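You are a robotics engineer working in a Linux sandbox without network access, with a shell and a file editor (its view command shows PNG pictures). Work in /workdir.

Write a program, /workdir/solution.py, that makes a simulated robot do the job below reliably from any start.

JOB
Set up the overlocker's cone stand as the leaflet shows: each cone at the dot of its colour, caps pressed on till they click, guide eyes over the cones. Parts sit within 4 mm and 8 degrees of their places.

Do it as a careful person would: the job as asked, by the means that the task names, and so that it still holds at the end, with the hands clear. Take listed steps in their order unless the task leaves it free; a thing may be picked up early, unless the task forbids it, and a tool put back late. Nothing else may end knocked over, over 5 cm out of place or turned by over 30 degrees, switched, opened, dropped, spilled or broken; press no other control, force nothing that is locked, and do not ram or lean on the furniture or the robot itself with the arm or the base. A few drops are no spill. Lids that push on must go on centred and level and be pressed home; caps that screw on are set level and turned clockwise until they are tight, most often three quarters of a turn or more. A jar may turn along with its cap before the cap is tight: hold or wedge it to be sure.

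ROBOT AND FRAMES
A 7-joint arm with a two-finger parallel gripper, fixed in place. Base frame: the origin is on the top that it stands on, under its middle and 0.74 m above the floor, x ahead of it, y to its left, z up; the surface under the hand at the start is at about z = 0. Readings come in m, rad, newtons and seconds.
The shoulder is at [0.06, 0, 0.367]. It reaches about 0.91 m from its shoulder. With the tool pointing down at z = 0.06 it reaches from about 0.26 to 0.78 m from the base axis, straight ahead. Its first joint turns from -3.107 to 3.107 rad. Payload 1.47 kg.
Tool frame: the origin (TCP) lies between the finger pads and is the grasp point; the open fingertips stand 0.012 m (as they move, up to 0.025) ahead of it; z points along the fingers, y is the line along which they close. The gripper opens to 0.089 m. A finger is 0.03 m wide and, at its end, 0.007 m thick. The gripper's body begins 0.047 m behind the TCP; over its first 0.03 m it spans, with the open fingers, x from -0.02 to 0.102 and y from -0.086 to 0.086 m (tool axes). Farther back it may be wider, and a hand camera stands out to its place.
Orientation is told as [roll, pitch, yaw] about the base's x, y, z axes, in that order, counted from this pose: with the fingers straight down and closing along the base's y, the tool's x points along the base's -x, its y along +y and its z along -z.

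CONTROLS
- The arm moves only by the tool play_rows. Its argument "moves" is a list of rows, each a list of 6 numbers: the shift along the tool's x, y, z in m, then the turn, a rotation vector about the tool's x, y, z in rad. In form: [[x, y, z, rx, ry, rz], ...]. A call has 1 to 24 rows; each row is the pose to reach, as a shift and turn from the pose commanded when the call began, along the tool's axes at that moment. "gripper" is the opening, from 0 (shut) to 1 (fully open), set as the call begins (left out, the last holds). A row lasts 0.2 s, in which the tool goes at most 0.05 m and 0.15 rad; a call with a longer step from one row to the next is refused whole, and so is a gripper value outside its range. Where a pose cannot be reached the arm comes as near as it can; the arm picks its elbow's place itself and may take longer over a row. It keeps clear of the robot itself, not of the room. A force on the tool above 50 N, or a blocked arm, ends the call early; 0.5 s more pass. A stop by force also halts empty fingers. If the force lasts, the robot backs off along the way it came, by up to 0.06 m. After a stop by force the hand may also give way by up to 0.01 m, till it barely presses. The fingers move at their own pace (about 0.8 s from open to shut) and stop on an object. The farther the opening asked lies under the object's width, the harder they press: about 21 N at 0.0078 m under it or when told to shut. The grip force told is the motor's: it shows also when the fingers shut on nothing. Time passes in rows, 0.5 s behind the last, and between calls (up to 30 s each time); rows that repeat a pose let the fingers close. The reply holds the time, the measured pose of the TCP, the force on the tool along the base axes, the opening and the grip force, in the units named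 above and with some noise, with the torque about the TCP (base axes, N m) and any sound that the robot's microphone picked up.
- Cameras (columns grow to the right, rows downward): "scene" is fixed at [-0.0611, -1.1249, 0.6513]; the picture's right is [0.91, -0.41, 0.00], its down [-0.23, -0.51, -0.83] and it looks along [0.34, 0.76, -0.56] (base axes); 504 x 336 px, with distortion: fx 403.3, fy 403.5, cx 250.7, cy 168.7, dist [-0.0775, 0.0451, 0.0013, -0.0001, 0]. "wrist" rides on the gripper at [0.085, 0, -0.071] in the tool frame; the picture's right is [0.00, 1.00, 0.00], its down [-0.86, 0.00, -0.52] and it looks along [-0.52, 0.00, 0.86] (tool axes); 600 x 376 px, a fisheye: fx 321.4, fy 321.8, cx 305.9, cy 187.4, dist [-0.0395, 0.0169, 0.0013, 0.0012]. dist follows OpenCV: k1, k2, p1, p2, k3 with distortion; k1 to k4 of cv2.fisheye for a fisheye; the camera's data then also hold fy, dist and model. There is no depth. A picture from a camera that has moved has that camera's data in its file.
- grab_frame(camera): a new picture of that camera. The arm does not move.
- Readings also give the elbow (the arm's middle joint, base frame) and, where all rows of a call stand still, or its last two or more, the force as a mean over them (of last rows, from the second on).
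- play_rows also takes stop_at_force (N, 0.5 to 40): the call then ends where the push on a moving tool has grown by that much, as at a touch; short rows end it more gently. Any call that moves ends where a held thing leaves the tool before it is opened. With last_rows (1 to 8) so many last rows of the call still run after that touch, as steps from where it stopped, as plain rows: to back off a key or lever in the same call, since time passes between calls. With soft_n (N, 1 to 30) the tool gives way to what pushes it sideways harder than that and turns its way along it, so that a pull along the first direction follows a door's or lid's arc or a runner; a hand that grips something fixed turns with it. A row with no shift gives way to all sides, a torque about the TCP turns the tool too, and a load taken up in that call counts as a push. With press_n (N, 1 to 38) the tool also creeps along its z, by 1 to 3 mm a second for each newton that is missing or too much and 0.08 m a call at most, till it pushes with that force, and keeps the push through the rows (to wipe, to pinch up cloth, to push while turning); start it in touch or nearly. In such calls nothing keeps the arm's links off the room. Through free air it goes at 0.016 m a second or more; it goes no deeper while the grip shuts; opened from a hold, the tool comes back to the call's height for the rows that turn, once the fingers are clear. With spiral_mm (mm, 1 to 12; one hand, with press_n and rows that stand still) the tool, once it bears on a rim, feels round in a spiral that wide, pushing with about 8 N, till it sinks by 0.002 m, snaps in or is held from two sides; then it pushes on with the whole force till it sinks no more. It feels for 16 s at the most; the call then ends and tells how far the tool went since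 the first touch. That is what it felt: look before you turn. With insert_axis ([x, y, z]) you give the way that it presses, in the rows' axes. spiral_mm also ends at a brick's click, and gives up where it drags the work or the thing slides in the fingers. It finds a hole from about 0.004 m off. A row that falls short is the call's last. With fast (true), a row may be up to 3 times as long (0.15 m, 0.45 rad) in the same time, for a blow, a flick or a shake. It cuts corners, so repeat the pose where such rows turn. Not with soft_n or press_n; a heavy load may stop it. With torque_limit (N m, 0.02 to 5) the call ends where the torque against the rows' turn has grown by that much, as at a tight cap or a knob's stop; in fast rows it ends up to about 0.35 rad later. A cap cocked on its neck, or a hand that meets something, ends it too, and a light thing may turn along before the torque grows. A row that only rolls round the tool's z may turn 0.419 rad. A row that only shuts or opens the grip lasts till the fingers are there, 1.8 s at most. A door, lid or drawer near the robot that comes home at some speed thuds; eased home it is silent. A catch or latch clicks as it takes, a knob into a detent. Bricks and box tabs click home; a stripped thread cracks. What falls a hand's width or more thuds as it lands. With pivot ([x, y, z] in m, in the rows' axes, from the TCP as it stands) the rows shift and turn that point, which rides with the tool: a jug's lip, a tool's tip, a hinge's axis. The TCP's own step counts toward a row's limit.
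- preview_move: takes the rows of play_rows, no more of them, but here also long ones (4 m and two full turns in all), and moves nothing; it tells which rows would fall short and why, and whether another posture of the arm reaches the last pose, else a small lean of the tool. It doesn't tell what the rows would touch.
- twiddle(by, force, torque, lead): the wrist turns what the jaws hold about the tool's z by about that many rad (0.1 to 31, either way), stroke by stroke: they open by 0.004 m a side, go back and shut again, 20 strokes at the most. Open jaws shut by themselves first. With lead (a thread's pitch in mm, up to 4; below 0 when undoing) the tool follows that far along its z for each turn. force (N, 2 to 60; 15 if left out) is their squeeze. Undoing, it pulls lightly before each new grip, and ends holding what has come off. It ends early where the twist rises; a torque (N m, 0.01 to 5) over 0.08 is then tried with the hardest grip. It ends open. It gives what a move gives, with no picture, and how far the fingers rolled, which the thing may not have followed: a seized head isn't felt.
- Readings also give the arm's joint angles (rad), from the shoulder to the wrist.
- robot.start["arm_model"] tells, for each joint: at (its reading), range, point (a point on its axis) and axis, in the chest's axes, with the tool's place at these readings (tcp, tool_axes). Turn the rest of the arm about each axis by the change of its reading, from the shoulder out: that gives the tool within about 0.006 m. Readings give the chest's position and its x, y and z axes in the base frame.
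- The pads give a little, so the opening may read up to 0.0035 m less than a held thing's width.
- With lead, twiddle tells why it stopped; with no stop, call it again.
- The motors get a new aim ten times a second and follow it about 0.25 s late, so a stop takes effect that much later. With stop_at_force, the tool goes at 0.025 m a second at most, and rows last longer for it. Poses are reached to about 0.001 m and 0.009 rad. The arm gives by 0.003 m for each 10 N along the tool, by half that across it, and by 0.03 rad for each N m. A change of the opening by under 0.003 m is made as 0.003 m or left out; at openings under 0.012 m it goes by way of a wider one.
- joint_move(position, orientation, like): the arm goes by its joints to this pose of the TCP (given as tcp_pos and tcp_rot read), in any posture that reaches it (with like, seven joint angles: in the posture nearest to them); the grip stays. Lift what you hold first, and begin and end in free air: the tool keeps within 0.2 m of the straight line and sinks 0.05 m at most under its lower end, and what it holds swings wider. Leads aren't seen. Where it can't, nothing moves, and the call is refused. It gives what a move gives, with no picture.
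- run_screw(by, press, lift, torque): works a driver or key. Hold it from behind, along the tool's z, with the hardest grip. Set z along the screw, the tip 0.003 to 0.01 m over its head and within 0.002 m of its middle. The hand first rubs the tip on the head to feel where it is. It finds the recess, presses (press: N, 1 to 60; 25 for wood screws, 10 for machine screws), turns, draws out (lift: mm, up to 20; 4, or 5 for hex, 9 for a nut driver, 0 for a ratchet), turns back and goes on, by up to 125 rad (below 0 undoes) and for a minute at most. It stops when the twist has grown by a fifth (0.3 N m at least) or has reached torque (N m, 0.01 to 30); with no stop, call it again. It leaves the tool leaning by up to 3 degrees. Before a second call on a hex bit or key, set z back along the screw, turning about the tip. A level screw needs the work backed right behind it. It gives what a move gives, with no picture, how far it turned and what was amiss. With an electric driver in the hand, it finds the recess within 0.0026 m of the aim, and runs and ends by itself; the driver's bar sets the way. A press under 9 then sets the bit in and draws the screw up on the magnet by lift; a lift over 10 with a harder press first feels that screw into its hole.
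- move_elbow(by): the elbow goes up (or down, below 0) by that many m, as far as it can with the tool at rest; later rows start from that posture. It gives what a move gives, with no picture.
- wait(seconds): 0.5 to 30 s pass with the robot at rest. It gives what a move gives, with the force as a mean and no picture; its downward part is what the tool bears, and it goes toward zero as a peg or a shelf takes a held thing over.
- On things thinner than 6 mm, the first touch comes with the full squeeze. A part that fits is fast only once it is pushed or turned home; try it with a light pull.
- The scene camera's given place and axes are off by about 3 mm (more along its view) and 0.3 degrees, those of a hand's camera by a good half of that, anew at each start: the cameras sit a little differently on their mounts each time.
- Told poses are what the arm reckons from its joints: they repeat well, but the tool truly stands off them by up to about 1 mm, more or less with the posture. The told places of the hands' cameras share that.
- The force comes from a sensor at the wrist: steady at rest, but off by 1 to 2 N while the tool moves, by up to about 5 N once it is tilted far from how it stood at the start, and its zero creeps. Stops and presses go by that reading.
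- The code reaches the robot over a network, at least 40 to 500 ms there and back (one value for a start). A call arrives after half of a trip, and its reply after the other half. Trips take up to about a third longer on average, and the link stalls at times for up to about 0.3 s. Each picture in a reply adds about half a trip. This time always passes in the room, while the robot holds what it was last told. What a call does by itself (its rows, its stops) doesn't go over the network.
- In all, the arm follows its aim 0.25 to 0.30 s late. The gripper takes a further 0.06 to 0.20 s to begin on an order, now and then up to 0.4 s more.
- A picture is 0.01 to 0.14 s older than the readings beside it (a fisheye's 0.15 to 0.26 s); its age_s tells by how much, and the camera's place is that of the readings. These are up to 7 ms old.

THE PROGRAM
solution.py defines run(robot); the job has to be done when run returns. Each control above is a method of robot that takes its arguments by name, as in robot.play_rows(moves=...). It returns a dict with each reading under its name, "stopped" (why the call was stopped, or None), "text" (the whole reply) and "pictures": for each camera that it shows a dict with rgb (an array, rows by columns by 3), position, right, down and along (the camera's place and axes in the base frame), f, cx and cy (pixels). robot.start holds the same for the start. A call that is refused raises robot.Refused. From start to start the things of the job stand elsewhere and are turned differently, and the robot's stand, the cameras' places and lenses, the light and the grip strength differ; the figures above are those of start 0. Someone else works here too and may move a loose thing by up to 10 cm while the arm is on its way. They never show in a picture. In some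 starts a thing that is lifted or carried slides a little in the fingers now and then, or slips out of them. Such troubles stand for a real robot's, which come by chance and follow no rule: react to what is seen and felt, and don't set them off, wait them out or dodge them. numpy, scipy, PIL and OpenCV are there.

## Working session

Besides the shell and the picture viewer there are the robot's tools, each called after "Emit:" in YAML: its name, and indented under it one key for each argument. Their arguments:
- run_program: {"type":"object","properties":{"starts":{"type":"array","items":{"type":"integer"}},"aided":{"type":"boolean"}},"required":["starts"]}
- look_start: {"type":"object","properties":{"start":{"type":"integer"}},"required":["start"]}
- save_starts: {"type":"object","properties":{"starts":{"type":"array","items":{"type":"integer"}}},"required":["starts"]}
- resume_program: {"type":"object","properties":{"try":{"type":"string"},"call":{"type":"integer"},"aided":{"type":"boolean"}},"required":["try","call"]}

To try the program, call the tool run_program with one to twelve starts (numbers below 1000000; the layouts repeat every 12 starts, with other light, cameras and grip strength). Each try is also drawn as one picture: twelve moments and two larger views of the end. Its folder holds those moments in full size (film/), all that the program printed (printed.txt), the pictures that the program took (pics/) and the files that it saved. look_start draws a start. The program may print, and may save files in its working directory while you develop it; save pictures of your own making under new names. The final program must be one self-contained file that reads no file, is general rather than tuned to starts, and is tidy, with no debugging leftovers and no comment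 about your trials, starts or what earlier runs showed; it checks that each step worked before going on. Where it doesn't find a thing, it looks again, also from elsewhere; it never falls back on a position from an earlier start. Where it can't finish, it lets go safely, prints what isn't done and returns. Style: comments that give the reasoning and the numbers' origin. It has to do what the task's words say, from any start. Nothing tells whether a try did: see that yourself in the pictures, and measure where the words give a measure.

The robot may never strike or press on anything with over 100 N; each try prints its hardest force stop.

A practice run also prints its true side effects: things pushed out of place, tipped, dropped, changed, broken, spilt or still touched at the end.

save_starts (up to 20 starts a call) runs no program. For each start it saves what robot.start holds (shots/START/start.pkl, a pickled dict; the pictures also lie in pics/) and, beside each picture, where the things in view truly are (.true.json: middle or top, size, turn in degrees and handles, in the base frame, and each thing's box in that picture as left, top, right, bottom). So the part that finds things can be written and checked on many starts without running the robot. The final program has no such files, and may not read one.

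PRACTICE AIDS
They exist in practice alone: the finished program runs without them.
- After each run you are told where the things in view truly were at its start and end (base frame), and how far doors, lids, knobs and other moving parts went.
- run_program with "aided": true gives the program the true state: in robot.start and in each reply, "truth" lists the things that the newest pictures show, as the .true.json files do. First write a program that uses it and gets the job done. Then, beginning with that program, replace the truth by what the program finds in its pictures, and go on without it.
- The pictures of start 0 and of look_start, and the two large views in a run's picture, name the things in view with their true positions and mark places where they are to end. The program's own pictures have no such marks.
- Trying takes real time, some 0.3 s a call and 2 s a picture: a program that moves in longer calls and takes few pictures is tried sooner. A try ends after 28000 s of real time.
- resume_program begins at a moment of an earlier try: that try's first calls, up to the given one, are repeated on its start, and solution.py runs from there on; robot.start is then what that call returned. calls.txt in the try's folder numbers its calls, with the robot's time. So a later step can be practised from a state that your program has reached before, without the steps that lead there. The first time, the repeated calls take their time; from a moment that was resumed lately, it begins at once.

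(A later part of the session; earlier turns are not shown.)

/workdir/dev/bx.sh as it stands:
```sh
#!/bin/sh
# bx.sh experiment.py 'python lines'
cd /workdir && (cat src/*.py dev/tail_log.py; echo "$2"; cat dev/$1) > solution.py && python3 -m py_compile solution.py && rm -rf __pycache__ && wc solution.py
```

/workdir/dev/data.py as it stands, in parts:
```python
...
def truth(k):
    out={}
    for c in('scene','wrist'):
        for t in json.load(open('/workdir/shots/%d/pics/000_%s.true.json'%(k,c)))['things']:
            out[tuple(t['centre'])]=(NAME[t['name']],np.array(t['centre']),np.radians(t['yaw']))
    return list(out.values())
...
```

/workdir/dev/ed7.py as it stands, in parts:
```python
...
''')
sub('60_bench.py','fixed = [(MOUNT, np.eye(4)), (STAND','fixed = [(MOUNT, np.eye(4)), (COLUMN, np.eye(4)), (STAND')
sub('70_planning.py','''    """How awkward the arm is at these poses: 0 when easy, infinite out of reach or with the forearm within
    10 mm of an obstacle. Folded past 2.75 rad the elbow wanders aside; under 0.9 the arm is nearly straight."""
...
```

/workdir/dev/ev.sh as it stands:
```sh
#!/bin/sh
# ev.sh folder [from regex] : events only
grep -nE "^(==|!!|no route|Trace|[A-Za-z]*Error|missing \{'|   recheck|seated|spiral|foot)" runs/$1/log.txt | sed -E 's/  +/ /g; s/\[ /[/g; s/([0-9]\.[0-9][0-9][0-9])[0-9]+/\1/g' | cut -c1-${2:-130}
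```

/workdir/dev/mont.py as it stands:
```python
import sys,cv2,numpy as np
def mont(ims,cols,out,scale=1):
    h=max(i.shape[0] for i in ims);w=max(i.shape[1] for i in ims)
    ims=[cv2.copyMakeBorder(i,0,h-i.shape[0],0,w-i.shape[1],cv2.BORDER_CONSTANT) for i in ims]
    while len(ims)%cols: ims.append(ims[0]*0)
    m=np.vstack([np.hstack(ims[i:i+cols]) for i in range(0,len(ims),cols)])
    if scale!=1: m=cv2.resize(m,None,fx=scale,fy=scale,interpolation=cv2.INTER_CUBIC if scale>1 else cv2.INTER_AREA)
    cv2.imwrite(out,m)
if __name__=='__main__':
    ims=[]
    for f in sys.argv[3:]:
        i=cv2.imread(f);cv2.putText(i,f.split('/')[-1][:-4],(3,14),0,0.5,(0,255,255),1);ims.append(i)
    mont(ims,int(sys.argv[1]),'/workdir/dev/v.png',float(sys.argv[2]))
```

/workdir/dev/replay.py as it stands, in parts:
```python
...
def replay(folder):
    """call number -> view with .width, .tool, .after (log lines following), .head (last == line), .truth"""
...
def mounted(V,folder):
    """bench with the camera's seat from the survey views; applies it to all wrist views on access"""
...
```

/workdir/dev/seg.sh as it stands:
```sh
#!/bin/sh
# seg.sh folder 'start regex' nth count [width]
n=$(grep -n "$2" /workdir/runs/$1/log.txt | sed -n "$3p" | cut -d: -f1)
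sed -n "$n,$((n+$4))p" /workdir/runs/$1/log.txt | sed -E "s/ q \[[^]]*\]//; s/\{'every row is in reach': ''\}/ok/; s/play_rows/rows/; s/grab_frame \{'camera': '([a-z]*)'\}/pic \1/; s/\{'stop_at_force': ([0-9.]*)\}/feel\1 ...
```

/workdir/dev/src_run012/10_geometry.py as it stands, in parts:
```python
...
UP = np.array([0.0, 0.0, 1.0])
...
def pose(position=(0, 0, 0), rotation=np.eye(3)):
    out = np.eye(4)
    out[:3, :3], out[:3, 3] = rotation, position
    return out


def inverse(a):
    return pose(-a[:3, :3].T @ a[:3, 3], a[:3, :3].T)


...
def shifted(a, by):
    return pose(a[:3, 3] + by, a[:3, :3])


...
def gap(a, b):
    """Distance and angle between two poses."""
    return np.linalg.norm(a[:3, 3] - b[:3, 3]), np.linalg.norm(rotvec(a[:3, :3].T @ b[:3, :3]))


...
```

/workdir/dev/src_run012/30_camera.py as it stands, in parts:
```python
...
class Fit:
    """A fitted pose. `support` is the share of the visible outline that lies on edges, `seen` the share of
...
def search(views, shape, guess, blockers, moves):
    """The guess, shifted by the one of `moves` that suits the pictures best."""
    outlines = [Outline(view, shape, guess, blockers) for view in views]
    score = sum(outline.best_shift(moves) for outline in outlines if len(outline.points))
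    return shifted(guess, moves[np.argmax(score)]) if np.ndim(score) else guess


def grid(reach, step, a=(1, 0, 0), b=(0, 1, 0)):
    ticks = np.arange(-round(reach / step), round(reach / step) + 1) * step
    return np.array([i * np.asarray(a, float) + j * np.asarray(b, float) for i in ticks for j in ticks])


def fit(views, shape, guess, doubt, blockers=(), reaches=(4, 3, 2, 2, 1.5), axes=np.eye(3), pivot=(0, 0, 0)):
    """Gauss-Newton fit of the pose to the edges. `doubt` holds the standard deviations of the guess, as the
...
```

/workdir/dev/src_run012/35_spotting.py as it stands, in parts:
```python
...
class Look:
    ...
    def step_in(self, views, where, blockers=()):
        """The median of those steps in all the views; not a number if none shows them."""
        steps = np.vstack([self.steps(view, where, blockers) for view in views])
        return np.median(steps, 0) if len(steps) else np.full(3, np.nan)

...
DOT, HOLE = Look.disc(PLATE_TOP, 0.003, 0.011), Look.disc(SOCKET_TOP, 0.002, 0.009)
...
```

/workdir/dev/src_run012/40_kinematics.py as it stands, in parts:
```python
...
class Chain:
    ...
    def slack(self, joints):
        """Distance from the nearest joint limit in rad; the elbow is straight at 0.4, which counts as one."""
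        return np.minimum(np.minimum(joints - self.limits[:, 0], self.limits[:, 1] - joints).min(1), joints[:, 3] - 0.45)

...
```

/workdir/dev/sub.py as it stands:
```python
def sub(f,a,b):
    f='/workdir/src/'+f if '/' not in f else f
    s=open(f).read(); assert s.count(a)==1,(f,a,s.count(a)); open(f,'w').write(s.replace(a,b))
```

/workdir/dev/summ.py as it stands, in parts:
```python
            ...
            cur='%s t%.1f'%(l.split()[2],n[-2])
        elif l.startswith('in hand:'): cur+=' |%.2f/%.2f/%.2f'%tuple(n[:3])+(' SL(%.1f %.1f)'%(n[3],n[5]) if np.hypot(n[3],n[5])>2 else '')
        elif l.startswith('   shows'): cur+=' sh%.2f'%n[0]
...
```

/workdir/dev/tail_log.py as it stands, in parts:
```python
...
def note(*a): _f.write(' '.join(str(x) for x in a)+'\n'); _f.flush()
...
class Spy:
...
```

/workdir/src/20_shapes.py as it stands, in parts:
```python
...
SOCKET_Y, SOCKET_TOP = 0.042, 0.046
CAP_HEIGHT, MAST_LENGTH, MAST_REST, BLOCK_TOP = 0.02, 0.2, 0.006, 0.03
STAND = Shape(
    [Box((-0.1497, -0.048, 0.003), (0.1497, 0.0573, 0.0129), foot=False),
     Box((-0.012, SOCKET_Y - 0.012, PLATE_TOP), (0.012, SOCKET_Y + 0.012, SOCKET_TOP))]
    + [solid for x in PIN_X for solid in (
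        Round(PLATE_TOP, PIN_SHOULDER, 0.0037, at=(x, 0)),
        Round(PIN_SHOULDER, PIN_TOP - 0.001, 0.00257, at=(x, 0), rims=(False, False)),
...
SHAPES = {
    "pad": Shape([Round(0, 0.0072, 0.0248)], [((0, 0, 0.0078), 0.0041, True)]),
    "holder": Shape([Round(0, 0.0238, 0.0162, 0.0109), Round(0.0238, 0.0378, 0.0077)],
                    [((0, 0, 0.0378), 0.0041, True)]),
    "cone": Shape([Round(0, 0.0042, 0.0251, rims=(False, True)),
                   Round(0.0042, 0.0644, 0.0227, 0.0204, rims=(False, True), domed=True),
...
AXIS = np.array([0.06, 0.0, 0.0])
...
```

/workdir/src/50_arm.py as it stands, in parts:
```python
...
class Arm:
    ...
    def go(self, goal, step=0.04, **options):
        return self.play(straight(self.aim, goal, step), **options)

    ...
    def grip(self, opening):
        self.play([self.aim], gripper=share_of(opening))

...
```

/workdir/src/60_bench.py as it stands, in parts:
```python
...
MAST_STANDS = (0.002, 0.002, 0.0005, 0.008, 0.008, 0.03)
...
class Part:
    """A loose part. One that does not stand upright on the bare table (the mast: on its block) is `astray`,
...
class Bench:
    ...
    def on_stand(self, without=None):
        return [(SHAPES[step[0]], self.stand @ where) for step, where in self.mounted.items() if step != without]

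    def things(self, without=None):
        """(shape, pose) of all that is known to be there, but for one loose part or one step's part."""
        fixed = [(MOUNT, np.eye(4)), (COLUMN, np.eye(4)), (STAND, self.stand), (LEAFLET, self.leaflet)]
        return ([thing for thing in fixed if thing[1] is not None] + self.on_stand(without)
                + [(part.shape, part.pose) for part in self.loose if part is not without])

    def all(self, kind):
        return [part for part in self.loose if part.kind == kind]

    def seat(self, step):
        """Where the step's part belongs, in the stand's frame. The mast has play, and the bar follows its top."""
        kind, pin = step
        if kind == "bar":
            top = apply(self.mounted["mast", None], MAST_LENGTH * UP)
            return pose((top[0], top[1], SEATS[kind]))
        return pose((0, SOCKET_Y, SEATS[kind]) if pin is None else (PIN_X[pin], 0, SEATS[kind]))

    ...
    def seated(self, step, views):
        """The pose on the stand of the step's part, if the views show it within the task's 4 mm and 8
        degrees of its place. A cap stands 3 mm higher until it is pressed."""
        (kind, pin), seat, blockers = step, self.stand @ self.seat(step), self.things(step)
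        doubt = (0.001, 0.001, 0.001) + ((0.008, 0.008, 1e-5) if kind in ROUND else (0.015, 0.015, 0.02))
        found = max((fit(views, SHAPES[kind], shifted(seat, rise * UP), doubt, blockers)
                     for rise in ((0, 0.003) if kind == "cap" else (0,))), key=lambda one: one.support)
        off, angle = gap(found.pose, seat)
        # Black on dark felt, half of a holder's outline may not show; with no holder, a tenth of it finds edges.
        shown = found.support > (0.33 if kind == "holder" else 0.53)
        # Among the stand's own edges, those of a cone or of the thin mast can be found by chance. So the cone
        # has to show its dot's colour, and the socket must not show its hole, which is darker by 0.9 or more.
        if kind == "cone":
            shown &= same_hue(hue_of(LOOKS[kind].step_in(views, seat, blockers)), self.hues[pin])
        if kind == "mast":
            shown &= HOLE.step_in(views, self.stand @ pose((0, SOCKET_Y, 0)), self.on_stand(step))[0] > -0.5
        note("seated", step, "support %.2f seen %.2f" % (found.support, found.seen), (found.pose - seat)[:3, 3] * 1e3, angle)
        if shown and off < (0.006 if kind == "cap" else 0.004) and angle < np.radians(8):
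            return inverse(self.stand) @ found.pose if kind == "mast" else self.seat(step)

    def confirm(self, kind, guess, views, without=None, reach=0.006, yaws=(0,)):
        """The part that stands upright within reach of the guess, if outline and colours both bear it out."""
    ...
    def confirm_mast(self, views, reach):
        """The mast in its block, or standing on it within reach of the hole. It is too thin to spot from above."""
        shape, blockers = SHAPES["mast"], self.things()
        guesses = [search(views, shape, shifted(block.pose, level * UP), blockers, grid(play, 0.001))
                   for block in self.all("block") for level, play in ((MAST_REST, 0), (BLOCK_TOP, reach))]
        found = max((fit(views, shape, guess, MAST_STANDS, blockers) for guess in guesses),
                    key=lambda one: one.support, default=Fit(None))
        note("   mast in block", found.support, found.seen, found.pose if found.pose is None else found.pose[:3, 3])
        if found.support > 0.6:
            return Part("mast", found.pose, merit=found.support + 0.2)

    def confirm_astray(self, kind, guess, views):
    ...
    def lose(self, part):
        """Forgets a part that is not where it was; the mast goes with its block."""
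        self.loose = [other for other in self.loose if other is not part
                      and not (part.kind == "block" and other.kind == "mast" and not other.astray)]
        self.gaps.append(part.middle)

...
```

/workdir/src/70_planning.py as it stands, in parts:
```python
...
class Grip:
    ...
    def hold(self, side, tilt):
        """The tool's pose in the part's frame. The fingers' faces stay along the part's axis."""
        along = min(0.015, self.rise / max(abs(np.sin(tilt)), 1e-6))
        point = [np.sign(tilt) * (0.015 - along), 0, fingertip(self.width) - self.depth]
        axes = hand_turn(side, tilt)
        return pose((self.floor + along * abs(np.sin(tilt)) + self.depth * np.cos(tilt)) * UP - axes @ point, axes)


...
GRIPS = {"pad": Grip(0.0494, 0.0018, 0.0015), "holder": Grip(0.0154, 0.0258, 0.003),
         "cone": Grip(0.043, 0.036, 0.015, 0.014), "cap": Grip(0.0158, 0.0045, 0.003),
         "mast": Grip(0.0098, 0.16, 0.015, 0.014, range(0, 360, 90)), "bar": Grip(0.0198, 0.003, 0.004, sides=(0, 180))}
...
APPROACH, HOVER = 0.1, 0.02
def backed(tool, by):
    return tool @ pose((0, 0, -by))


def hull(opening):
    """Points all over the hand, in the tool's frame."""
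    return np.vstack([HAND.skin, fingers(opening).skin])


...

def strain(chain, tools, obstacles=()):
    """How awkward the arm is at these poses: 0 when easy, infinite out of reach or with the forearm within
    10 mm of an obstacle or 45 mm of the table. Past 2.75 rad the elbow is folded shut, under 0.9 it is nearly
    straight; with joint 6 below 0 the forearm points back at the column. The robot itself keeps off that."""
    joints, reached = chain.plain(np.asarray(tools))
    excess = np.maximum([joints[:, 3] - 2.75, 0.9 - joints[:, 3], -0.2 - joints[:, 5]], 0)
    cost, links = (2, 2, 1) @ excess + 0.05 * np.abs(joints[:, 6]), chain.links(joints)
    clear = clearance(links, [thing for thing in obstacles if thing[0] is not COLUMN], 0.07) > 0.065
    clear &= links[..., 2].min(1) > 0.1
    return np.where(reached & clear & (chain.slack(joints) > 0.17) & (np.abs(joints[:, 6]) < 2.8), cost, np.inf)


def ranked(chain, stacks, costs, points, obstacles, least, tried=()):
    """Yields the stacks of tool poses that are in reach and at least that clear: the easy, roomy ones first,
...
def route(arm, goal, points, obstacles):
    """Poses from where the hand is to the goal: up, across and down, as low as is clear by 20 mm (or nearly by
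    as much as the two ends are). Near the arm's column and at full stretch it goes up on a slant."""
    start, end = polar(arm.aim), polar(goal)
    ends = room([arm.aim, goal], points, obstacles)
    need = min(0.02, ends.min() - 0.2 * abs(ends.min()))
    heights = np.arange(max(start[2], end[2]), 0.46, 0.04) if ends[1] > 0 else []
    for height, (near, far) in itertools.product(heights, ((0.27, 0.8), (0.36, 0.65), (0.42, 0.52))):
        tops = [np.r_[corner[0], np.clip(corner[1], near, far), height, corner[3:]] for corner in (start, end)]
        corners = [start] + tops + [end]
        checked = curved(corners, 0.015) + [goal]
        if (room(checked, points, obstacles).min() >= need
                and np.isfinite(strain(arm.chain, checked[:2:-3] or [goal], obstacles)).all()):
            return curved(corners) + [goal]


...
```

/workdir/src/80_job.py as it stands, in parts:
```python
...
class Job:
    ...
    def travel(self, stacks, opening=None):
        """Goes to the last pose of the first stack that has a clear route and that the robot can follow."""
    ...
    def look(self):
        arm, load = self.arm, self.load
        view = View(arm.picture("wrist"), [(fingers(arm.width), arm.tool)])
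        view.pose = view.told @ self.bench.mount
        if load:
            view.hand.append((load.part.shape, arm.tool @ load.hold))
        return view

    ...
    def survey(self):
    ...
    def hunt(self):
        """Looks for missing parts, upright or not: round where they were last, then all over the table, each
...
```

```bash
cd /workdir && cat > dev/truthat.py <<'EOF'
import sys,json,numpy as np
f,name,x,y,n0,n1=sys.argv[1],sys.argv[2],float(sys.argv[3]),float(sys.argv[4]),int(sys.argv[5]),int(sys.argv[6])
last=None
for l in open('/workdir/runs/%s/truth.jsonl'%f):
    d=json.loads(l)
    if n0<=d['n']<=n1:
        t=[(np.round(t['centre'],4).tolist(),t.get('tilt')) for t in d['truth'] if name in t['name'] and np.hypot(t['centre'][0]-x,t['centre'][1]-y)<0.13]
        if t!=last: print(d['n'],t)
        last=t
EOF
python3 dev/truthat.py 014_start10 'felt pad' 0.297 0.051 45 100; dev/seg.sh 014_start10 '== fetch pad' 2 4;  grep -n -B6 "^!! setback pad" runs/014_start9/log.txt | sed -E "s/ q \[[^]]*\]//; s/play_rows/rows/; s/\{'stop_at_force': ([0-9.]*)\}/feel\1/; s/, /,/g; s/  */ /g" | cut -c1-150
```

```text
48 [([0.297, 0.051, 0.004], 0), ([0.243, -0.046, 0.004], 0)]
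65 [([0.225, 0.034, 0.004], 0), ([0.243, -0.046, 0.004], 0)]
== fetch pad [ 0.297 0.0505 -0. ] [ 0.2119 0.2401 0.0282 -0.2119 0.35 0. ] 
 52 pic wrist 
 confirm pad [0.2952 0.0504] moved 1.8 1 support 0.88 like 0.67
 confirm pad [ 0.2405 -0.0476] moved 1.7 1 support 0.95 like 0.33
 confirm holder [0.2451 0.1178] moved 1.6 1 support 0.86 like 0.58
165- confirm holder [ 0.1495 -0.0699] moved 1.0 1 support 0.91 like 0.50
166- 80 rows 2 163.6 [0.155,-0.2012,0.073] [0.003,-0.505,2.353] F [0.3,-0.1,-0.1] w 0.0633 0.1 
167- 81 rows 13 feel4 166.9 [0.1374,-0.1839,0.0294] [0.003,-0.503,2.353] F [0.5,-0.3,0.0] w 0.0633 0.1 
168- 82 rows 2 {'gripper': 0.454} 168.9 [0.1376,-0.1842,0.0303] [0.003,-0.501,2.353] F [0.35,-0.28,2.54] w 0.0409 2.0 
169- 83 rows 2 {'gripper': 0.713} 170.4 [0.1377,-0.1843,0.0289] [0.003,-0.501,2.354] F [0.44,-0.2,0.88] w 0.0626 0.1 
170- 84 rows 8 172.7 [0.1721,-0.2178,0.1207] [0.003,-0.503,2.355] F [0.2,-0.1,-0.4] w 0.0626 0.1 
171:!! setback pad on pin 3 the fingers did not shut on the part
--
256- confirm cap [ 0.825 -0.0298] moved 0.9 1 support 0.81 like 0.38
257- 131 rows 2 255.0 [0.7496,-0.1597,0.076] [0.001,0.201,2.883] F [-0.2,0.5,0.0] w 0.0633 0.0 
258- 132 rows 13 feel4 258.3 [0.7589,-0.163,0.0271] [0.003,0.202,2.883] F [0.2,0.2,0.3] w 0.0633 0.2 
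259- 133 rows 2 {'gripper': 0.454} 260.3 [0.7589,-0.1629,0.0281] [0.003,0.202,2.883] F [-0.37,0.38,1.7] w 0.0409 10.1 
260- 134 rows 2 {'gripper': 0.713} 261.6 [0.759,-0.1628,0.0266] [0.003,0.202,2.883] F [0.2,0.38,0.29] w 0.064 0.1 
261- 135 rows 7 263.7 [0.7397,-0.1572,0.1284] [0.003,0.202,2.883] F [0.2,0.1,0.0] w 0.064 0.1 
262:!! setback pad on pin 4 the fingers did not shut on the part
--
322- confirm pad [ 0.7567 -0.163 ] moved 0.6 1 support 0.86 like 0.82
323- 167 rows 2 311.2 [0.7516,-0.1676,0.0754] [0.0,0.199,-2.356] F [0.5,0.1,0.1] w 0.0637 0.1 
324- 168 rows 13 feel4 314.5 [0.7588,-0.1607,0.0271] [0.0,0.201,-2.358] F [0.2,0.1,-0.3] w 0.064 0.0 
325- 169 rows 2 {'gripper': 0.454} 316.0 [0.7586,-0.1607,0.0268] [0.0,0.199,-2.358] F [0.02,0.16,-0.03] w 0.0409 0.1 
326- 170 rows 2 {'gripper': 0.713} 317.5 [0.7587,-0.1606,0.0268] [0.0,0.199,-2.358] F [0.01,0.17,-0.02] w 0.064 0.0 
327- 171 rows 7 319.6 [0.7447,-0.1755,0.1286] [0.0,0.199,-2.358] F [0.3,0.2,0.0] w 0.064 0.1 
328:!! setback pad on pin 4 the fingers did not shut on the part
```

```bash
cd /workdir && python3 dev/truthat.py 014_start9 'felt pad' 0.14 -0.185 70 130;  python3 dev/truthat.py 014_start9 'felt pad' 0.756 -0.162 120 215; for f in runs/014_start*/log.txt runs/010_start*/log.txt; do echo $f; grep -B1 -E "'gripper': 0.454" $f | grep -v "^--" | sed -E "s/.*\[([^]]*)\] \[([^]]*)\] F \[[^,]*,[^,]*, ([^]]*)\] w ([0-9.]*) ([0-9.]*).*/\1|\2|\3 \4 \5/" | awk -F'|' 'NR%2==1{split($1,a,", ");z=a[3]} NR%2==0{split($1,a,", ");split($2,b,", ");printf "  z %s dz %.1f tilt %s Fz,w,g %s\n",z,(a[3]-z)*1000,b[2],$3}'; done
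```

```text
75 [([0.14, -0.185, 0.004], 0)]
92 [([0.139, -0.186, 0.004], 0)]
116 []
126 [([0.756, -0.162, 0.004], 0)]
143 [([0.756, -0.163, 0.004], 0)]
179 [([0.704, -0.182, 0.004], 0)]
210 []
runs/014_start10/log.txt
  z 0.025 dz 1.0 tilt 0.005 Fz,w,g 1.91 0.0421 5.3
  z 0.028 dz 0.0 tilt -0.351 Fz,w,g 0.12 0.0408 0.1
  z 0.0244 dz 1.3 tilt 0.002 Fz,w,g 1.8 0.0416 5.4
  z 0.028 dz 0.7 tilt -0.499 Fz,w,g 0.46 0.0416 4.4
  z 0.0297 dz 0.4 tilt -0.499 Fz,w,g 0.88 0.0421 4.7
  z 0.0565 dz 0.1 tilt 1.148 Fz,w,g -0.25 0.0408 0.1
runs/014_start11/log.txt
  z 0.0242 dz 0.6 tilt -0.002 Fz,w,g 1.38 0.0416 5.0
  z 0.0248 dz 0.6 tilt 0.0 Fz,w,g 1.91 0.042 5.1
  z 0.0241 dz 1.4 tilt 0.005 Fz,w,g 1.75 0.042 5.9
  z 0.0257 dz 1.1 tilt -0.201 Fz,w,g 2.36 0.0428 5.0
runs/014_start8/log.txt
  z 0.0269 dz 1.0 tilt -0.202 Fz,w,g 1.63 0.0428 5.8
  z 0.0249 dz -0.2 tilt 0.0 Fz,w,g 0.77 0.0419 5.0
  z 0.0286 dz 1.1 tilt 0.349 Fz,w,g 1.04 0.0419 5.2
  z 0.0244 dz 0.9 tilt 0.005 Fz,w,g 0.91 0.0425 5.6
runs/014_start9/log.txt
  z 0.0244 dz 1.1 tilt 0.002 Fz,w,g 0.93 0.042 4.6
  z 0.027 dz -0.1 tilt -0.199 Fz,w,g 2.17 0.042 4.1
  z 0.0294 dz 0.9 tilt -0.501 Fz,w,g 2.54 0.0409 2.0
  z 0.0288 dz 0.5 tilt -0.497 Fz,w,g 0.54 0.0413 4.6
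  z 0.0271 dz 1.0 tilt 0.202 Fz,w,g 1.7 0.0409 10.1
  z 0.0271 dz -0.3 tilt 0.199 Fz,w,g -0.03 0.0409 0.1
  z 0.0249 dz 1.1 tilt 0.002 Fz,w,g 1.34 0.042 3.7
runs/010_start4/log.txt
  z 0.0269 dz 0.6 tilt -0.201 Fz,w,g 1.3 0.0424 6.2
  z 0.0247 dz 1.0 tilt 0.0 Fz,w,g 1.05 0.0421 5.1
  z 0.0274 dz 1.1 tilt 0.203 Fz,w,g 1.55 0.0421 5.1
  z 0.0284 dz 0.6 tilt -0.352 Fz,w,g 1.37 0.0421 5.3
runs/010_start5/log.txt
  z 0.0247 dz 0.8 tilt -0.002 Fz,w,g 0.89 0.0424 4.4
  z 0.0293 dz 0.9 tilt -0.502 Fz,w,g 2.46 0.0424 4.7
  z 0.0306 dz 0.5 tilt -0.504 Fz,w,g 0.85 0.0424 4.6
  z 0.0251 dz 0.6 tilt 0.003 Fz,w,g 1.47 0.0424 4.8
runs/010_start6/log.txt
  z 0.024 dz 0.6 tilt 0.002 Fz,w,g 1.35 0.0419 4.8
  z 0.0245 dz 0.9 tilt 0.0 Fz,w,g 1.25 0.0422 5.2
  z 0.0249 dz 0.2 tilt 0.0 Fz,w,g 1.25 0.0422 4.5
  z 0.0278 dz 0.9 tilt 0.208 Fz,w,g 1.48 0.0419 4.9
runs/010_start7/log.txt
  z 0.0271 dz 0.7 tilt -0.2 Fz,w,g 1.33 0.0417 4.8
  z 0.0238 dz 1.4 tilt 0.005 Fz,w,g 1.0 0.0425 5.2
  z 0.0294 dz 0.7 tilt 0.503 Fz,w,g 0.72 0.0429 4.5
  z 0.0275 dz 0.4 tilt -0.199 Fz,w,g 0.95 0.0421 4.7
```

```bash
cd /workdir && n=$(grep -n "== fetch mast" runs/014_start9/log.txt | head -1 | cut -d: -f1); awk -v n=$n 'NR>=n' runs/014_start9/log.txt | grep -nE "^(==|!!|foot|pin off|seated|peck|missing|   mast|   astray mast)" | sed -E 's/  +/ /g; s/\[ /[/g; s/([0-9]\.[0-9][0-9][0-9])[0-9]+/\1/g' | awk '/peck/{c++; if(c<=2||c%20==0)print; next}{print}' | cut -c1-140 | head -60
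```

```text
1:== fetch mast [-0.004 -0.208 0.03 ] [-1.861 0.222 0.218 0.369 0.351 -0.000] 
3: mast 0.767 [0.618 -4.205 -0.003 ]
13:== place mast [0.45 -0.241 0.014] [-0.549 0.462 0.203 0.542 0.353 -0.005] foot 0.014
16:pin off [-0.868 0.095 0.236]
19:foot [1.728 -0.922 54.613]
21:peck [-0.151 -0.415 0. ] 0.0
24:peck [-1.478 1.871 0. ] 0.099
78:peck [-0.127 -0.029 0. ] -0.400
138:peck [-0.510 1.535 0. ] -0.700
144:== place mast [0.45 -0.241 0.014] [-0.549 0.462 0.203 0.542 0.353 -0.005] foot 0.014
147:pin off [-1.090 -0.078 0.161]
150:foot [0.189 -0.114 53.727]
209:peck [1.932 0.492 0. ] -0.299
269:peck [-0.189 -0.811 0. ] -0.699
275:== place mast [0.45 -0.241 0.014] [-0.549 0.462 0.203 0.542 0.353 -0.005] foot 0.014
278:pin off [-0.889 -0.151 0.558]
281:foot [2.198 0.556 53.001]
288:foot [-1.128 1.108 20.559]
344:peck [-0.129 0.529 0. ] -0.500
404:peck [2.117 -1.094 0. ] -0.599
411:!! setback mast the part does not go into its place
416:== place mast [-0.003 -0.212 0.03 ] [-1.852 0.228 0.219 0.357 0.365 -0.003 ] foot 0.029
419:foot [-0.349 -0.016 19.535]
475:peck [-0.576 1.461 0. ] -0.700
535:peck [-1.823 -1.371 0. ] -0.800
542:!! setback mast the mast does not go back into its block
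545:== place mast [-0.003 -0.212 0.03 ] [-1.852 0.228 0.219 0.357 0.365 -0.003 ] foot 0.029
548:foot [1.634 -1.388 18.483]
604:peck [-1.066 0.577 0. ] -0.799
654:foot [-0.138 1.499 -14.110]
679:missing {'mast': 1}
696: mast in block 0.248 0.981 [-0.001 -0.199 0.030]
697: astray mast [0.052 -0.187] [0.010 -0.230 0.012] lean 90 2 merit -0.11 
698: astray mast [-0.019 -0.267] [-0.014 -0.228 0.023] lean 90 2 merit 0.16 free
699: astray mast [-0.015 -0.339] [-0.012 -0.286 0.018] lean 82 2 merit 0.06 
700: astray mast [-0.007 -0.367] [-0.017 -0.312 0.004] lean 90 2 merit -0.11 
701: astray mast [0.008 -0.251] [-0.006 -0.234 0.028] lean 83 2 merit 0.12 free
702: astray mast [-0.015 -0.307] [-0.013 -0.250 0.023] lean 90 2 merit 0.09 free
703: astray mast [0.044 -0.231] [0.040 -0.213 0.012] lean 90 2 merit -0.07 
704: astray mast [-0.035 -0.135] [0.021 -0.117 0.012] lean 90 2 merit 0.02 
705:missing {'mast': 1}
717: mast in block 0.310 0.970 [-0.009 -0.233 0.03 ]
718: astray mast [0.032 -0.191] [0.024 -0.236 0.011] lean 94 4 merit -0.08 
719: astray mast [0.084 -0.103] [0.049 -0.087 0.004] lean 90 2 merit -0.27 
720: astray mast [0.052 -0.187] [0.031 -0.227 0.018] lean 98 4 merit -0.12 
721: astray mast [0.260 -0.091] [0.302 -0.129 0.004] lean 90 2 merit -0.05 
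722: astray mast [-0.019 -0.267] [-0.01 -0.209 0.022] lean 101 4 merit 0.21 free
723: astray mast [-0.015 -0.339] [-0.007 -0.281 0.034] lean 90 4 merit 0.55 free
724: astray mast [0.112 -0.111] [0.065 -0.099 0.018] lean 98 3 merit -0.16 
725: astray mast [-0.075 -0.235] [-0.078 -0.211 0.011] lean 94 4 merit -0.17 
726: astray mast [-0.007 -0.367] [-0.001 -0.309 0.004] lean 90 4 merit -0.15 
727: astray mast [0.008 -0.251] [-0.009 -0.213 0.023] lean 101 4 merit 0.20 free
728: astray mast [0.048 -0.247] [0.033 -0.241 0.004] lean 90 4 merit 0.22 
729: astray mast [-0.015 -0.307] [-0.008 -0.253 0.034] lean 89 4 merit 0.65 free
730:missing {'mast': 1}
764: mast in block 0.276 0.647 [0.001 -0.214 0.005]
765: astray mast [0.410 -0.247] [0.402 -0.262 0.012] lean 90 4 merit 0.52 
766: astray mast [0.490 -0.247] [0.460 -0.261 0.007] lean 91 4 merit 0.55 free
767: astray mast [0.038 -0.187] [0.025 -0.237 0.011] lean 94 4 merit -0.10 
768: astray mast [0.078 -0.103] [0.107 -0.088 0.018] lean 82 2 merit -0.24 
```

```bash
cd /workdir && grep -n "mast in block" runs/014_start*/log.txt | awk -F: '!s[$1]++' | cut -c1-130; n=$(grep -n "== fetch mast" runs/014_start10/log.txt | head -1 | cut -d: -f1); awk -v n=$n 'NR>=n' runs/014_start10/log.txt | grep -nE "^(==|!!|foot|pin off|seated|peck|missing|   mast)" | sed -E 's/  +/ /g; s/\[ /[/g; s/([0-9]\.[0-9][0-9][0-9])[0-9]+/\1/g' | awk '/peck/{c++; if(c<=2||c%20==0)print; next}{print}' | cut -c1-140 | head -30; dev/ev.sh 014_start10 | awk '/holder on pin 3/{p=1} p' | grep -vE "foot \[|seated|spiral" | head -48
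```

```text
runs/014_start10/log.txt:44:   mast in block 0.9924242424242424 0.21674876847290642 [ 0.2206 -0.1596  0.03  ]
runs/014_start11/log.txt:42:   mast in block 0.8380952380952381 0.25089605734767023 [ 0.2162 -0.7356  0.006 ]
runs/014_start8/log.txt:44:   mast in block 0.888235294117647 0.21223470661672908 [ 0.765  -0.4633  0.0058]
runs/014_start9/log.txt:43:   mast in block 0.896551724137931 0.2739541160593792 [-0.0041 -0.2087  0.03  ]
1:== fetch mast [0.220 -0.159 0.03 ] [-0.779 0.230 0.218 0.074 0.352 -0.002 ] 
3: mast 0.129 [-1.498 0.468 0.135 ]
4:!! setback mast a part is not where it was
26:missing {'mast': 1}
44: mast in block 0.95 0.864 [0.231 -0.145 0.005]
47:missing {}
51:== fetch mast [0.231 -0.145 0.005] [-0.682 0.225 0.194 1.529 0.496 -0.000] 
53: mast 0.980 [0.787 0.377 0.732]
62:== place mast [0.488 0.147 0.014] [0.337 0.458 0.203 0.451 0.499 0.000] foot 0.014
65:pin off [-0.869 -0.920 0.690]
69:foot [0.537 0.089 0.589]
74:seated ('mast', None) support 0.90 seen 0.75 [0.632 -0.371 -0.538 ] 0.028
75:!! setback mast the part is not to be seen in its place
91:seated ('mast', None) support 0.81 seen 0.82 [-0.084 0.252 0.537] 0.009
95:missing {}
99:== fetch bar [0.364 0.249 0. ] [0.685 0.393 0.028 0.412 -0. -0. ] 
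110:== place bar [0.488 0.147 0.200] [0.332 0.453 0.228 0.458 -0. -0. ] foot 0.200
113:pin off [-0.110 -0.286 0.367]
117:foot [-0.218 0.253 -0.098]
122:seated ('bar', None) support 0.95 seen 0.58 [0.338 -1.042 0.337] 0.003
136:seated ('cap', 0) support 0.96 seen 1.00 [-0.116 0.020 -0.846 ] 0.002
137:seated ('cap', 1) support 1.00 seen 0.57 [-0.026 0.079 0.165] 0.007
138:seated ('cap', 2) support 0.87 seen 1.00 [0.171 0.359 1.466] 0.002
139:seated ('cap', 3) support 0.93 seen 1.00 [-0.309 -0.066 -0.245] 0.000
140:seated ('bar', None) support 0.77 seen 0.98 [0.408 -0.665 -0.607] 0.022
351:!! setback holder on pin 3 the arm stopped on its way
378:missing {'holder': 1}
401:missing {'holder': 1}
424:missing {'holder': 1}
425:no route True [-0.963 0.295 0.340 -0.625 -0.106 0. ]
426:no route True [-1.019 0.284 0.342 -0.319 -0.075 0. ]
427:no route True [-1.089 0.280 0.343 0. -0.064 0. ]
478:== fetch holder [0.342 0.045 0.016 ] [0.182 0.329 0.044 0.313 -0.016 0.237] astray
480: recheck astray 0.909 1.0 0.868 [-0.121 0.009 0.689] 0.025
495:== set down holder [0.475 0.439 0.056] [0.813 0.605 0.056 -0.803 -1.152 -0.007] 0.224
499:missing {'holder': 1}
500:no route True [0.651 0.591 0.316 -0.530 -0.523 0. ]
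501:no route True [0.635 0.588 0.315 -0.265 -0.535 0. ]
502:no route True [0.620 0.587 0.315 0. -0.54 0. ]
503:no route True [0.943 0.591 0.316 0.530 -0.523 0. ]
504:no route True [0.959 0.588 0.315 0.265 -0.535 0. ]
505:no route True [0.974 0.587 0.315 0. -0.54 0. ]
506:missing {'holder': 1}
507:no route True [0.734 0.701 0.318 1.051 -0.473 -0. ]
508:no route True [0.760 0.691 0.316 0.526 -0.523 0. ]
509:no route True [0.786 0.687 0.315 -0. -0.54 0. ]
510:no route True [0.711 0.539 0.327 2.101 -0.298 -0. ]
511:no route True [0.736 0.489 0.318 1.076 -0.464 -0. ]
512:no route True [0.812 0.473 0.316 0. -0.522 -0. ]
513:missing {'holder': 1}
514:no route True [0.635 0.731 0.309 -0.506 -0.781 0. ]
515:no route True [0.630 0.734 0.309 -0.252 -0.821 0. ]
516:no route True [0.628 0.735 0.309 -0. -0.834 0. ]
517:no route True [0.544 0.618 0.316 0.529 -0.523 0. ]
518:no route True [0.559 0.615 0.315 0.264 -0.535 0. ]
519:no route True [0.574 0.614 0.315 0. -0.54 0. ]
520:no route True [0.514 0.437 0.320 -0.553 -0.417 0. ]
521:no route True [0.488 0.433 0.320 -0.277 -0.418 0. ]
522:no route True [0.460 0.431 0.320 0. -0.419 0. ]
523:no route True [0.023 0.333 0.334 0.601 -0.185 0. ]
524:no route True [0.069 0.324 0.336 0.305 -0.162 0. ]
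525:no route True [0.124 0.321 0.336 -0. -0.155 0. ]
526:no route True [-0.963 0.295 0.340 -0.625 -0.106 0. ]
527:no route True [-1.019 0.284 0.342 -0.319 -0.075 0. ]
528:no route True [-1.089 0.280 0.343 0. -0.064 0. ]
529:missing {'holder': 1}
530:no route True [0.705 0.749 0.326 -1.777 -0.318 0. ]
531:no route True [0.649 0.726 0.311 -0.871 -0.686 0. ]
532:no route True [0.628 0.735 0.309 -0. -0.834 0. ]
533:no route True [0.615 0.621 0.316 -0.741 -0.507 0. ]
534:no route True [0.595 0.616 0.315 -0.370 -0.531 0. ]
535:no route True [0.574 0.614 0.315 0. -0.54 0. ]
536:no route True [0.569 0.49 0.323 -1.808 -0.372 0. ]
```

```bash
cd /workdir && sed -n '495,499p' runs/014_start10/log.txt | cut -c1-230; grep -n "!! setback holder on pin 4" -A4 runs/014_start10/log.txt | cut -c1-200; cat dev/replay.py | head -50
```

```text
== set down holder [0.4759 0.4398 0.0562] [ 0.8132  0.6053  0.0562 -0.8039 -1.1527 -0.0071] 0.22499905647469737
  265 play_rows 14 {'stop_at_force': 3.0} 483.7 [0.4764, 0.4398, 0.0565] [0.012, 1.15, -3.128] F [-0.4, 0.0, -0.3] w 0.0156 25.5 q [ 1.2   0.91 -0.14  1.84 -1.8   0.91  2.75]  
  266 play_rows 2 {'gripper': 0.454} 485.1 [0.4764, 0.4399, 0.0566] [0.01, 1.148, -3.128] F [-0.46, -0.09, -0.25] w 0.0408 0.1 q [ 1.2   0.91 -0.14  1.84 -1.8   0.91  2.75]  
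  267 play_rows 6  487.0 [0.403, 0.44, 0.0933] [0.01, 1.148, -3.128] F [-0.4, 0.0, -0.3] w 0.0408 0.0 q [ 1.29  0.74 -0.07  2.02 -1.7   1.01  2.73]  
missing {'holder': 1}
579:!! setback holder on pin 4 no holder is to be seen where the hand can take it
580-  291 preview_move  {'every row is in reach': ''}
581-  292 play_rows 10  556.4 [0.4773, 0.1691, 0.359] [0.0, 0.002, -2.876] F [0.58, 0.15, -0.57] w 0.0231 0.1 q [ 0.39 -0.08 -0.01  2.04 -0.    1.18  0.12]  
582-  293 joint_move 0  557.4 [0.4774, 0.169, 0.36] [0.0, 0.002, -2.758] F [0.2, -0.1, -0.6] w 0.0231 0.1 q [ 0.4  -0.09 -0.01  2.04 -0.    1.18  0.  ]  
583-  294 preview_move  {'every row is in reach': ''}
from lib import *
import re
def nums(s): return np.array([float(x) for x in re.findall(r'-?\d+\.\d*(?:e-?\d+)?',s)])
class Lazy(dict):
    def __missing__(s,n):
        f,cam,w,tool,head,after,tr=s.info[n]
        if tool is None and cam=='wrist': tool=View(pic(f)).told@inverse(CAM_IN_TOOL)
        v=View(pic(f),[(fingers(w),tool)] if cam=='wrist' else []); v.name=f; v.width=w; v.tool=tool; v.head=head; v.after=after; v.truth=tr; v.n=n
        if cam=='wrist' and hasattr(s,'mount'): v.pose=v.told@s.mount
        s[n]=v; return v
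def replay(folder):
    """call number -> view with .width, .tool, .after (log lines following), .head (last == line), .truth"""
    if not folder.startswith('/'): folder='/workdir/runs/'+folder
    fs=sorted(glob.glob(folder+'/pics/*.png'),key=lambda f:int(f.split('/')[-1].split('_')[0])); fs=[f for f in fs if '/000_' not in f]
    out=Lazy(); out.info={}; w=0.0888; head=''; tool=None; after=[]; T={}
    if os.path.exists(folder+'/truth.jsonl'):
        for l in open(folder+'/truth.jsonl'): d=json.loads(l); T[d['n']]=d['truth']
    for l in open(folder+'/log.txt'):
        m=re.search(r' \d+\.\d (\[[^\]]*\]) (\[[^\]]*\]) F .* w ([0-9.]+)',l)
        if m: w=float(m[3]); tool=pose(eval(m[1]),Rotation.from_euler('xyz',eval(m[2])).as_matrix()@DOWN)
        if l.startswith('=='): head=l
        if 'grab_frame' in l and len(out.info)<len(fs):
            n=int(l.split()[0]); after=[]; out.info[n]=(fs[len(out.info)],'wrist' if 'wrist' in l else 'scene',w,tool,head,after,T.get(n))
        else: after.append(l)
    return out
def tr(v,name): 
    T=v.truth['things'] if isinstance(v.truth,dict) else v.truth or []
    return [(t['centre'],t['yaw'],t['tilt']) for t in T if name in t['name']]
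def show(V,ns,cols,s=1,g=1.3,box=None,out='v.png'):
    ims=[]
    for n in ns:
        im=V[n].rgb.astype(np.uint8)[...,::-1]
        if box: im=im[box[1]:box[3],box[0]:box[2]]
        im=(255*(cv2.resize(im,None,fx=s,fy=s,interpolation=cv2.INTER_CUBIC if s>1 else cv2.INTER_AREA)/255.)**(1/g)).astype(np.uint8)
        cv2.putText(im,str(n),(3,14),0,0.5,(0,255,255),1); ims.append(im)
    mont(ims,cols,out)
def mounted(V,folder):
    """bench with the camera's seat from the survey views; applies it to all wrist views on access"""
    f='/workdir/dev/cache/%s.pkl'%folder; os.makedirs('/workdir/dev/cache',exist_ok=True)
    b=Bench()
    if os.path.exists(f): b.mount,b.stand,b.doubt=pickle.load(open(f,'rb'))
    else:
        ns=[n for n,i in V.info.items() if i[4]=='']
        b.find_stand([V[n] for n in ns[:2]])
        for n in ns[2:8]: b.sight_stand(V[n])
        pickle.dump((b.mount,b.stand,b.doubt),open(f,'wb'))
    V.clear(); V.mount=b.mount; return b
```

```bash
cd /workdir/dev && cat > t_mastseat.py <<'EOF'
from replay import *
import lib
for f in sys.argv[1:]:
    V=replay(f); b=mounted(V,f); ns=[n for n,i in V.info.items() if i[1]=='wrist']
    last=[n for n in ns if 'mast' in V.info[n][4] and 'place' in V.info[n][4]]
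    no=[n for n in ns if V.info[n][4]=='' ][1:3]+[n for n in ns if 'place' in V.info[n][4] and n<last[0]][1::4]
    yes=[last[-1]]+ns[-2:]
    o=[]
    for tag,L in (('no',no),('yes',yes)):
        R=[]
        for n in L:
            v=V[n]; seat=b.stand@b.seat(('mast',None))
            g=fit([v],SHAPES['mast'],seat,(0.001,0.001,0.001,0.015,0.015,0.02),[(STAND,b.stand)])
            R.append((g.support,g.seen,HOLE.step_in([v],b.stand@pose((0,SOCKET_Y,0)))[0]))
        R=np.array(R)
        o.append('no: sup max %.2f hole max %.2f'%(R[:,0].max(),np.nanmax(R[:,2])) if tag=='no' else 'yes: '+' '.join('%.2f/%.2f'%(r[0],r[2]) for r in R))
    print(f,*o)
EOF
python3 t_mastseat.py 014_start8 014_start9 014_start10 014_start11 010_start5 010_start7 010_start4 2>&1 | tail
```

```text
014_start8 no: sup max 0.51 hole max -1.01 yes: 0.90/0.07 0.26/0.10 0.44/0.21
014_start9 no: sup max 0.54 hole max -1.08 yes: 0.89/0.20 0.63/-0.01 0.62/-0.02
014_start10 no: sup max 0.60 hole max -0.94 yes: 0.80/-0.01 0.27/0.17 0.25/-0.02
014_start11 no: sup max 0.53 hole max -0.95 yes: 0.93/0.02 0.00/0.00 0.00/0.02
010_start5 no: sup max 0.43 hole max -1.62 yes: 0.86/-0.06 0.46/0.01 0.57/0.00
010_start7 no: sup max 0.75 hole max -1.04 yes: 0.64/-0.16 0.28/0.14 0.31/0.19
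010_start4 no: sup max 0.52 hole max -0.32 yes: 0.62/-1.49 0.29/0.03 0.17/0.01
```

```bash
cd /workdir && cat > dev/ed8.py <<'EOF'
from sub import sub
sub('60_bench.py','''        """The mast in its block, or standing on it within reach of the hole. It is too thin to spot from above."""
        shape, blockers = SHAPES["mast"], self.things()
        guesses = [search(views, shape, shifted(block.pose, level * UP), blockers, grid(play, 0.001))
                   for block in self.all("block") for level, play in ((MAST_REST, 0), (BLOCK_TOP, reach))]
        found = max((fit(views, shape, guess, MAST_STANDS, blockers) for guess in guesses),
                    key=lambda one: one.support, default=Fit(None))
        note("   mast in block", found.support, found.seen, found.pose if found.pose is None else found.pose[:3, 3])
        if found.support > 0.6:
            return Part("mast", found.pose, merit=found.support + 0.2)
''','''        """The mast, which is too thin to spot from above, in its block. Failing that, it may stand on the block
        within reach of the hole, but then most of it has to be in view."""
        shape, blockers = SHAPES["mast"], self.things()
        for block, (level, play, seen) in itertools.product(self.all("block"), ((MAST_REST, 0, 0), (BLOCK_TOP, reach, 0.5))):
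            guess = search(views, shape, shifted(block.pose, level * UP), blockers, grid(play, 0.001))
            found = fit(views, shape, guess, MAST_STANDS, blockers)
            note("   mast in block", found.support, found.seen, found.pose[:3, 3], (found.pose - block.pose)[:2, 3])
            if found.support > 0.6 and found.seen > seen and gap(found.pose, guess)[0] < 0.004:
                return Part("mast", found.pose, merit=found.support + 0.2)
''')
sub('60_bench.py','''            shown &= HOLE.step_in(views, self.stand @ pose((0, SOCKET_Y, 0)), self.on_stand(step))[0] > -0.5
''','''            hole = HOLE.step_in(views, self.stand @ pose((0, SOCKET_Y, 0)), self.on_stand(step))[0]
            shown &= found.support > 0.8 if np.isnan(hole) else hole > -0.5
''')
sub('70_planning.py','def strain(chain, tools, obstacles=()):','def strain(chain, tools, obstacles=(), slack=0.2):')
sub('70_planning.py','(chain.slack(joints) > 0.17) & (np.abs(joints[:, 6]) < 2.8), cost','(chain.slack(joints) > slack), cost')
sub('70_planning.py','''    for height, (near, far) in itertools.product(heights, ((0.27, 0.8), (0.36, 0.65), (0.42, 0.52))):
        tops = [np.r_[corner[0], np.clip(corner[1], near, far), height, corner[3:]] for corner in (start, end)]
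''','''    for lean, height, (near, far) in itertools.product((1, 0.3), heights, ((0.27, 0.8), (0.36, 0.65), (0.42, 0.52))):
        tops = [np.r_[corner[0], np.clip(corner[1], near, far), height, corner[3], lean * corner[4:]]
                for corner in (start, end)]
''')
sub('70_planning.py','checked[:2:-3] or [goal], obstacles))','checked[:2:-3] or [goal], obstacles, 0.1))')
sub('70_planning.py','''Near the arm's column and at full stretch it goes up on a slant."""''','''Near the arm's column and at full stretch it goes up on a slant, and if need
    be the hand comes more upright as it does."""''')
EOF
cd dev && python3 ed8.py && cat > exp_pad.py <<'EOF'


def run(robot):
    robot=Spy(robot); job=Job(robot); arm,bench=job.arm,job.bench
    job.survey()
    part=min(bench.all('pad'),key=lambda p:abs(np.linalg.norm(p.middle-AXIS)-0.55)); grip=GRIPS['pad']
    for tilt,up,sq in itertools.product((0,-0.2,0.5),(-0.0007,0.0,0.001,0.002),(0.006,0.009)):
        others=bench.things(part)
        stacks=[[backed(shifted(part.pose@grip.hold(s,tilt),up*UP),by) for by in np.linspace(0,APPROACH,5)] for s in grip.sides]
        st=job.travel(ranked(arm.chain,stacks,np.zeros(len(stacks)),hull(grip.open),others,0.003),grip.open)
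        if st is None: note('RES none',tilt); continue
        planned=part.pose; seen=bench.confirm('pad',part.pose,[job.look()],part,reach=0.015)
        if not seen:
            note('RES lost'); bench.lose(part); job.hunt(); part=min(bench.all('pad'),key=lambda p:np.linalg.norm(p.middle-part.middle)); continue
        part.pose=seen.pose; goal=part.pose@inverse(planned)@st[0]
        arm.go(backed(goal,0.02),rest=0); arm.go(goal,0.005); z=arm.tool[2,3]
        arm.grip(grip.width-sq); r=arm.reply; a='dz %.1f Fz %.1f w %.1f g %.1f'%(1e3*(arm.tool[2,3]-z),r['contact_force'][2],1e3*arm.width,r['grip_force'])
        arm.go(shifted(goal,0.005*UP),0.005); b='w %.1f g %.1f'%(1e3*arm.width,arm.reply['grip_force'])
        arm.go(shifted(goal,0.001*UP),0.005); arm.grip(grip.open); arm.go(st[-1])
        note('RES tilt',tilt,'up',up*1e3,'sq',sq*1e3,'moved %.1f'%(1e3*gap(planned,part.pose)[0]),'z %.1f'%(1e3*(z-goal[2,3])),a,'|',b)
EOF
cd .. && dev/bx.sh exp_pad.py ""
```

```text
  1880  13134 103880 solution.py
```

Emit:
run_program:
  starts: [9]
  aided: true

```text
start 9: the program ran to its end; ended at 375 s after 276 calls; force stops 0; side effects: none; picture: runs/015_start9/film.png
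truly, at the start (base frame, m): felt pad middle [0.658, -0.138, 0.004], turned 173.0 degrees; cone holder middle [0.573, -0.004, 0.019], turned -174.0 degrees; thread cone middle [0.243, -0.386, 0.038], turned -174.0 degrees; felt pad middle [0.231, -0.186, 0.004], turned -152.0 degrees; cone holder middle [0.222, -0.088, 0.019], turned -172.0 degrees; thread cone middle [0.166, -0.276, 0.038], turned 178.0 degrees; felt pad middle [0.756, -0.162, 0.004], turned -165.0 degrees; cone holder middle [0.643, -0.066, 0.019], turned -149.0 degrees; thread cone middle [0.679, -0.274, 0.038], turned 176.0 degrees; felt pad middle [0.14, -0.185, 0.004], turned 161.0 degrees; cone holder middle [0.151, -0.072, 0.019], turned 172.0 degrees; thread cone middle [0.788, -0.259, 0.038], turned 176.0 degrees; mast middle [-0.005, -0.21, 0.106], turned -173.0 degrees; thread guide bar middle [0.393, -0.041, 0.009], turned -168.0 degrees; cone cap middle [0.733, -0.061, 0.01], turned -141.0 degrees; cone cap middle [0.825, -0.03, 0.01], turned 166.0 degrees
truly, at the end (base frame, m): felt pad middle [0.672, -0.147, 0.004], turned 178.0 degrees; cone holder middle [0.573, -0.004, 0.019], turned -174.0 degrees; thread cone middle [0.243, -0.386, 0.038], turned -174.0 degrees; felt pad middle [0.231, -0.186, 0.004], turned -152.0 degrees; cone holder middle [0.222, -0.088, 0.019], turned -172.0 degrees; thread cone middle [0.166, -0.276, 0.038], turned 178.0 degrees; felt pad middle [0.756, -0.162, 0.004], turned -165.0 degrees; cone holder middle [0.643, -0.066, 0.019], turned -149.0 degrees; thread cone middle [0.679, -0.274, 0.038], turned 176.0 degrees; felt pad middle [0.14, -0.185, 0.004], turned 161.0 degrees; cone holder middle [0.151, -0.072, 0.019], turned 172.0 degrees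; thread cone middle [0.788, -0.259, 0.038], turned 176.0 degrees; mast middle [-0.005, -0.21, 0.106], turned -173.0 degrees; thread guide bar middle [0.393, -0.041, 0.009], turned -168.0 degrees; cone cap middle [0.733, -0.061, 0.01], turned -141.0 degrees; cone cap middle [0.825, -0.03, 0.01], turned 166.0 degrees
```

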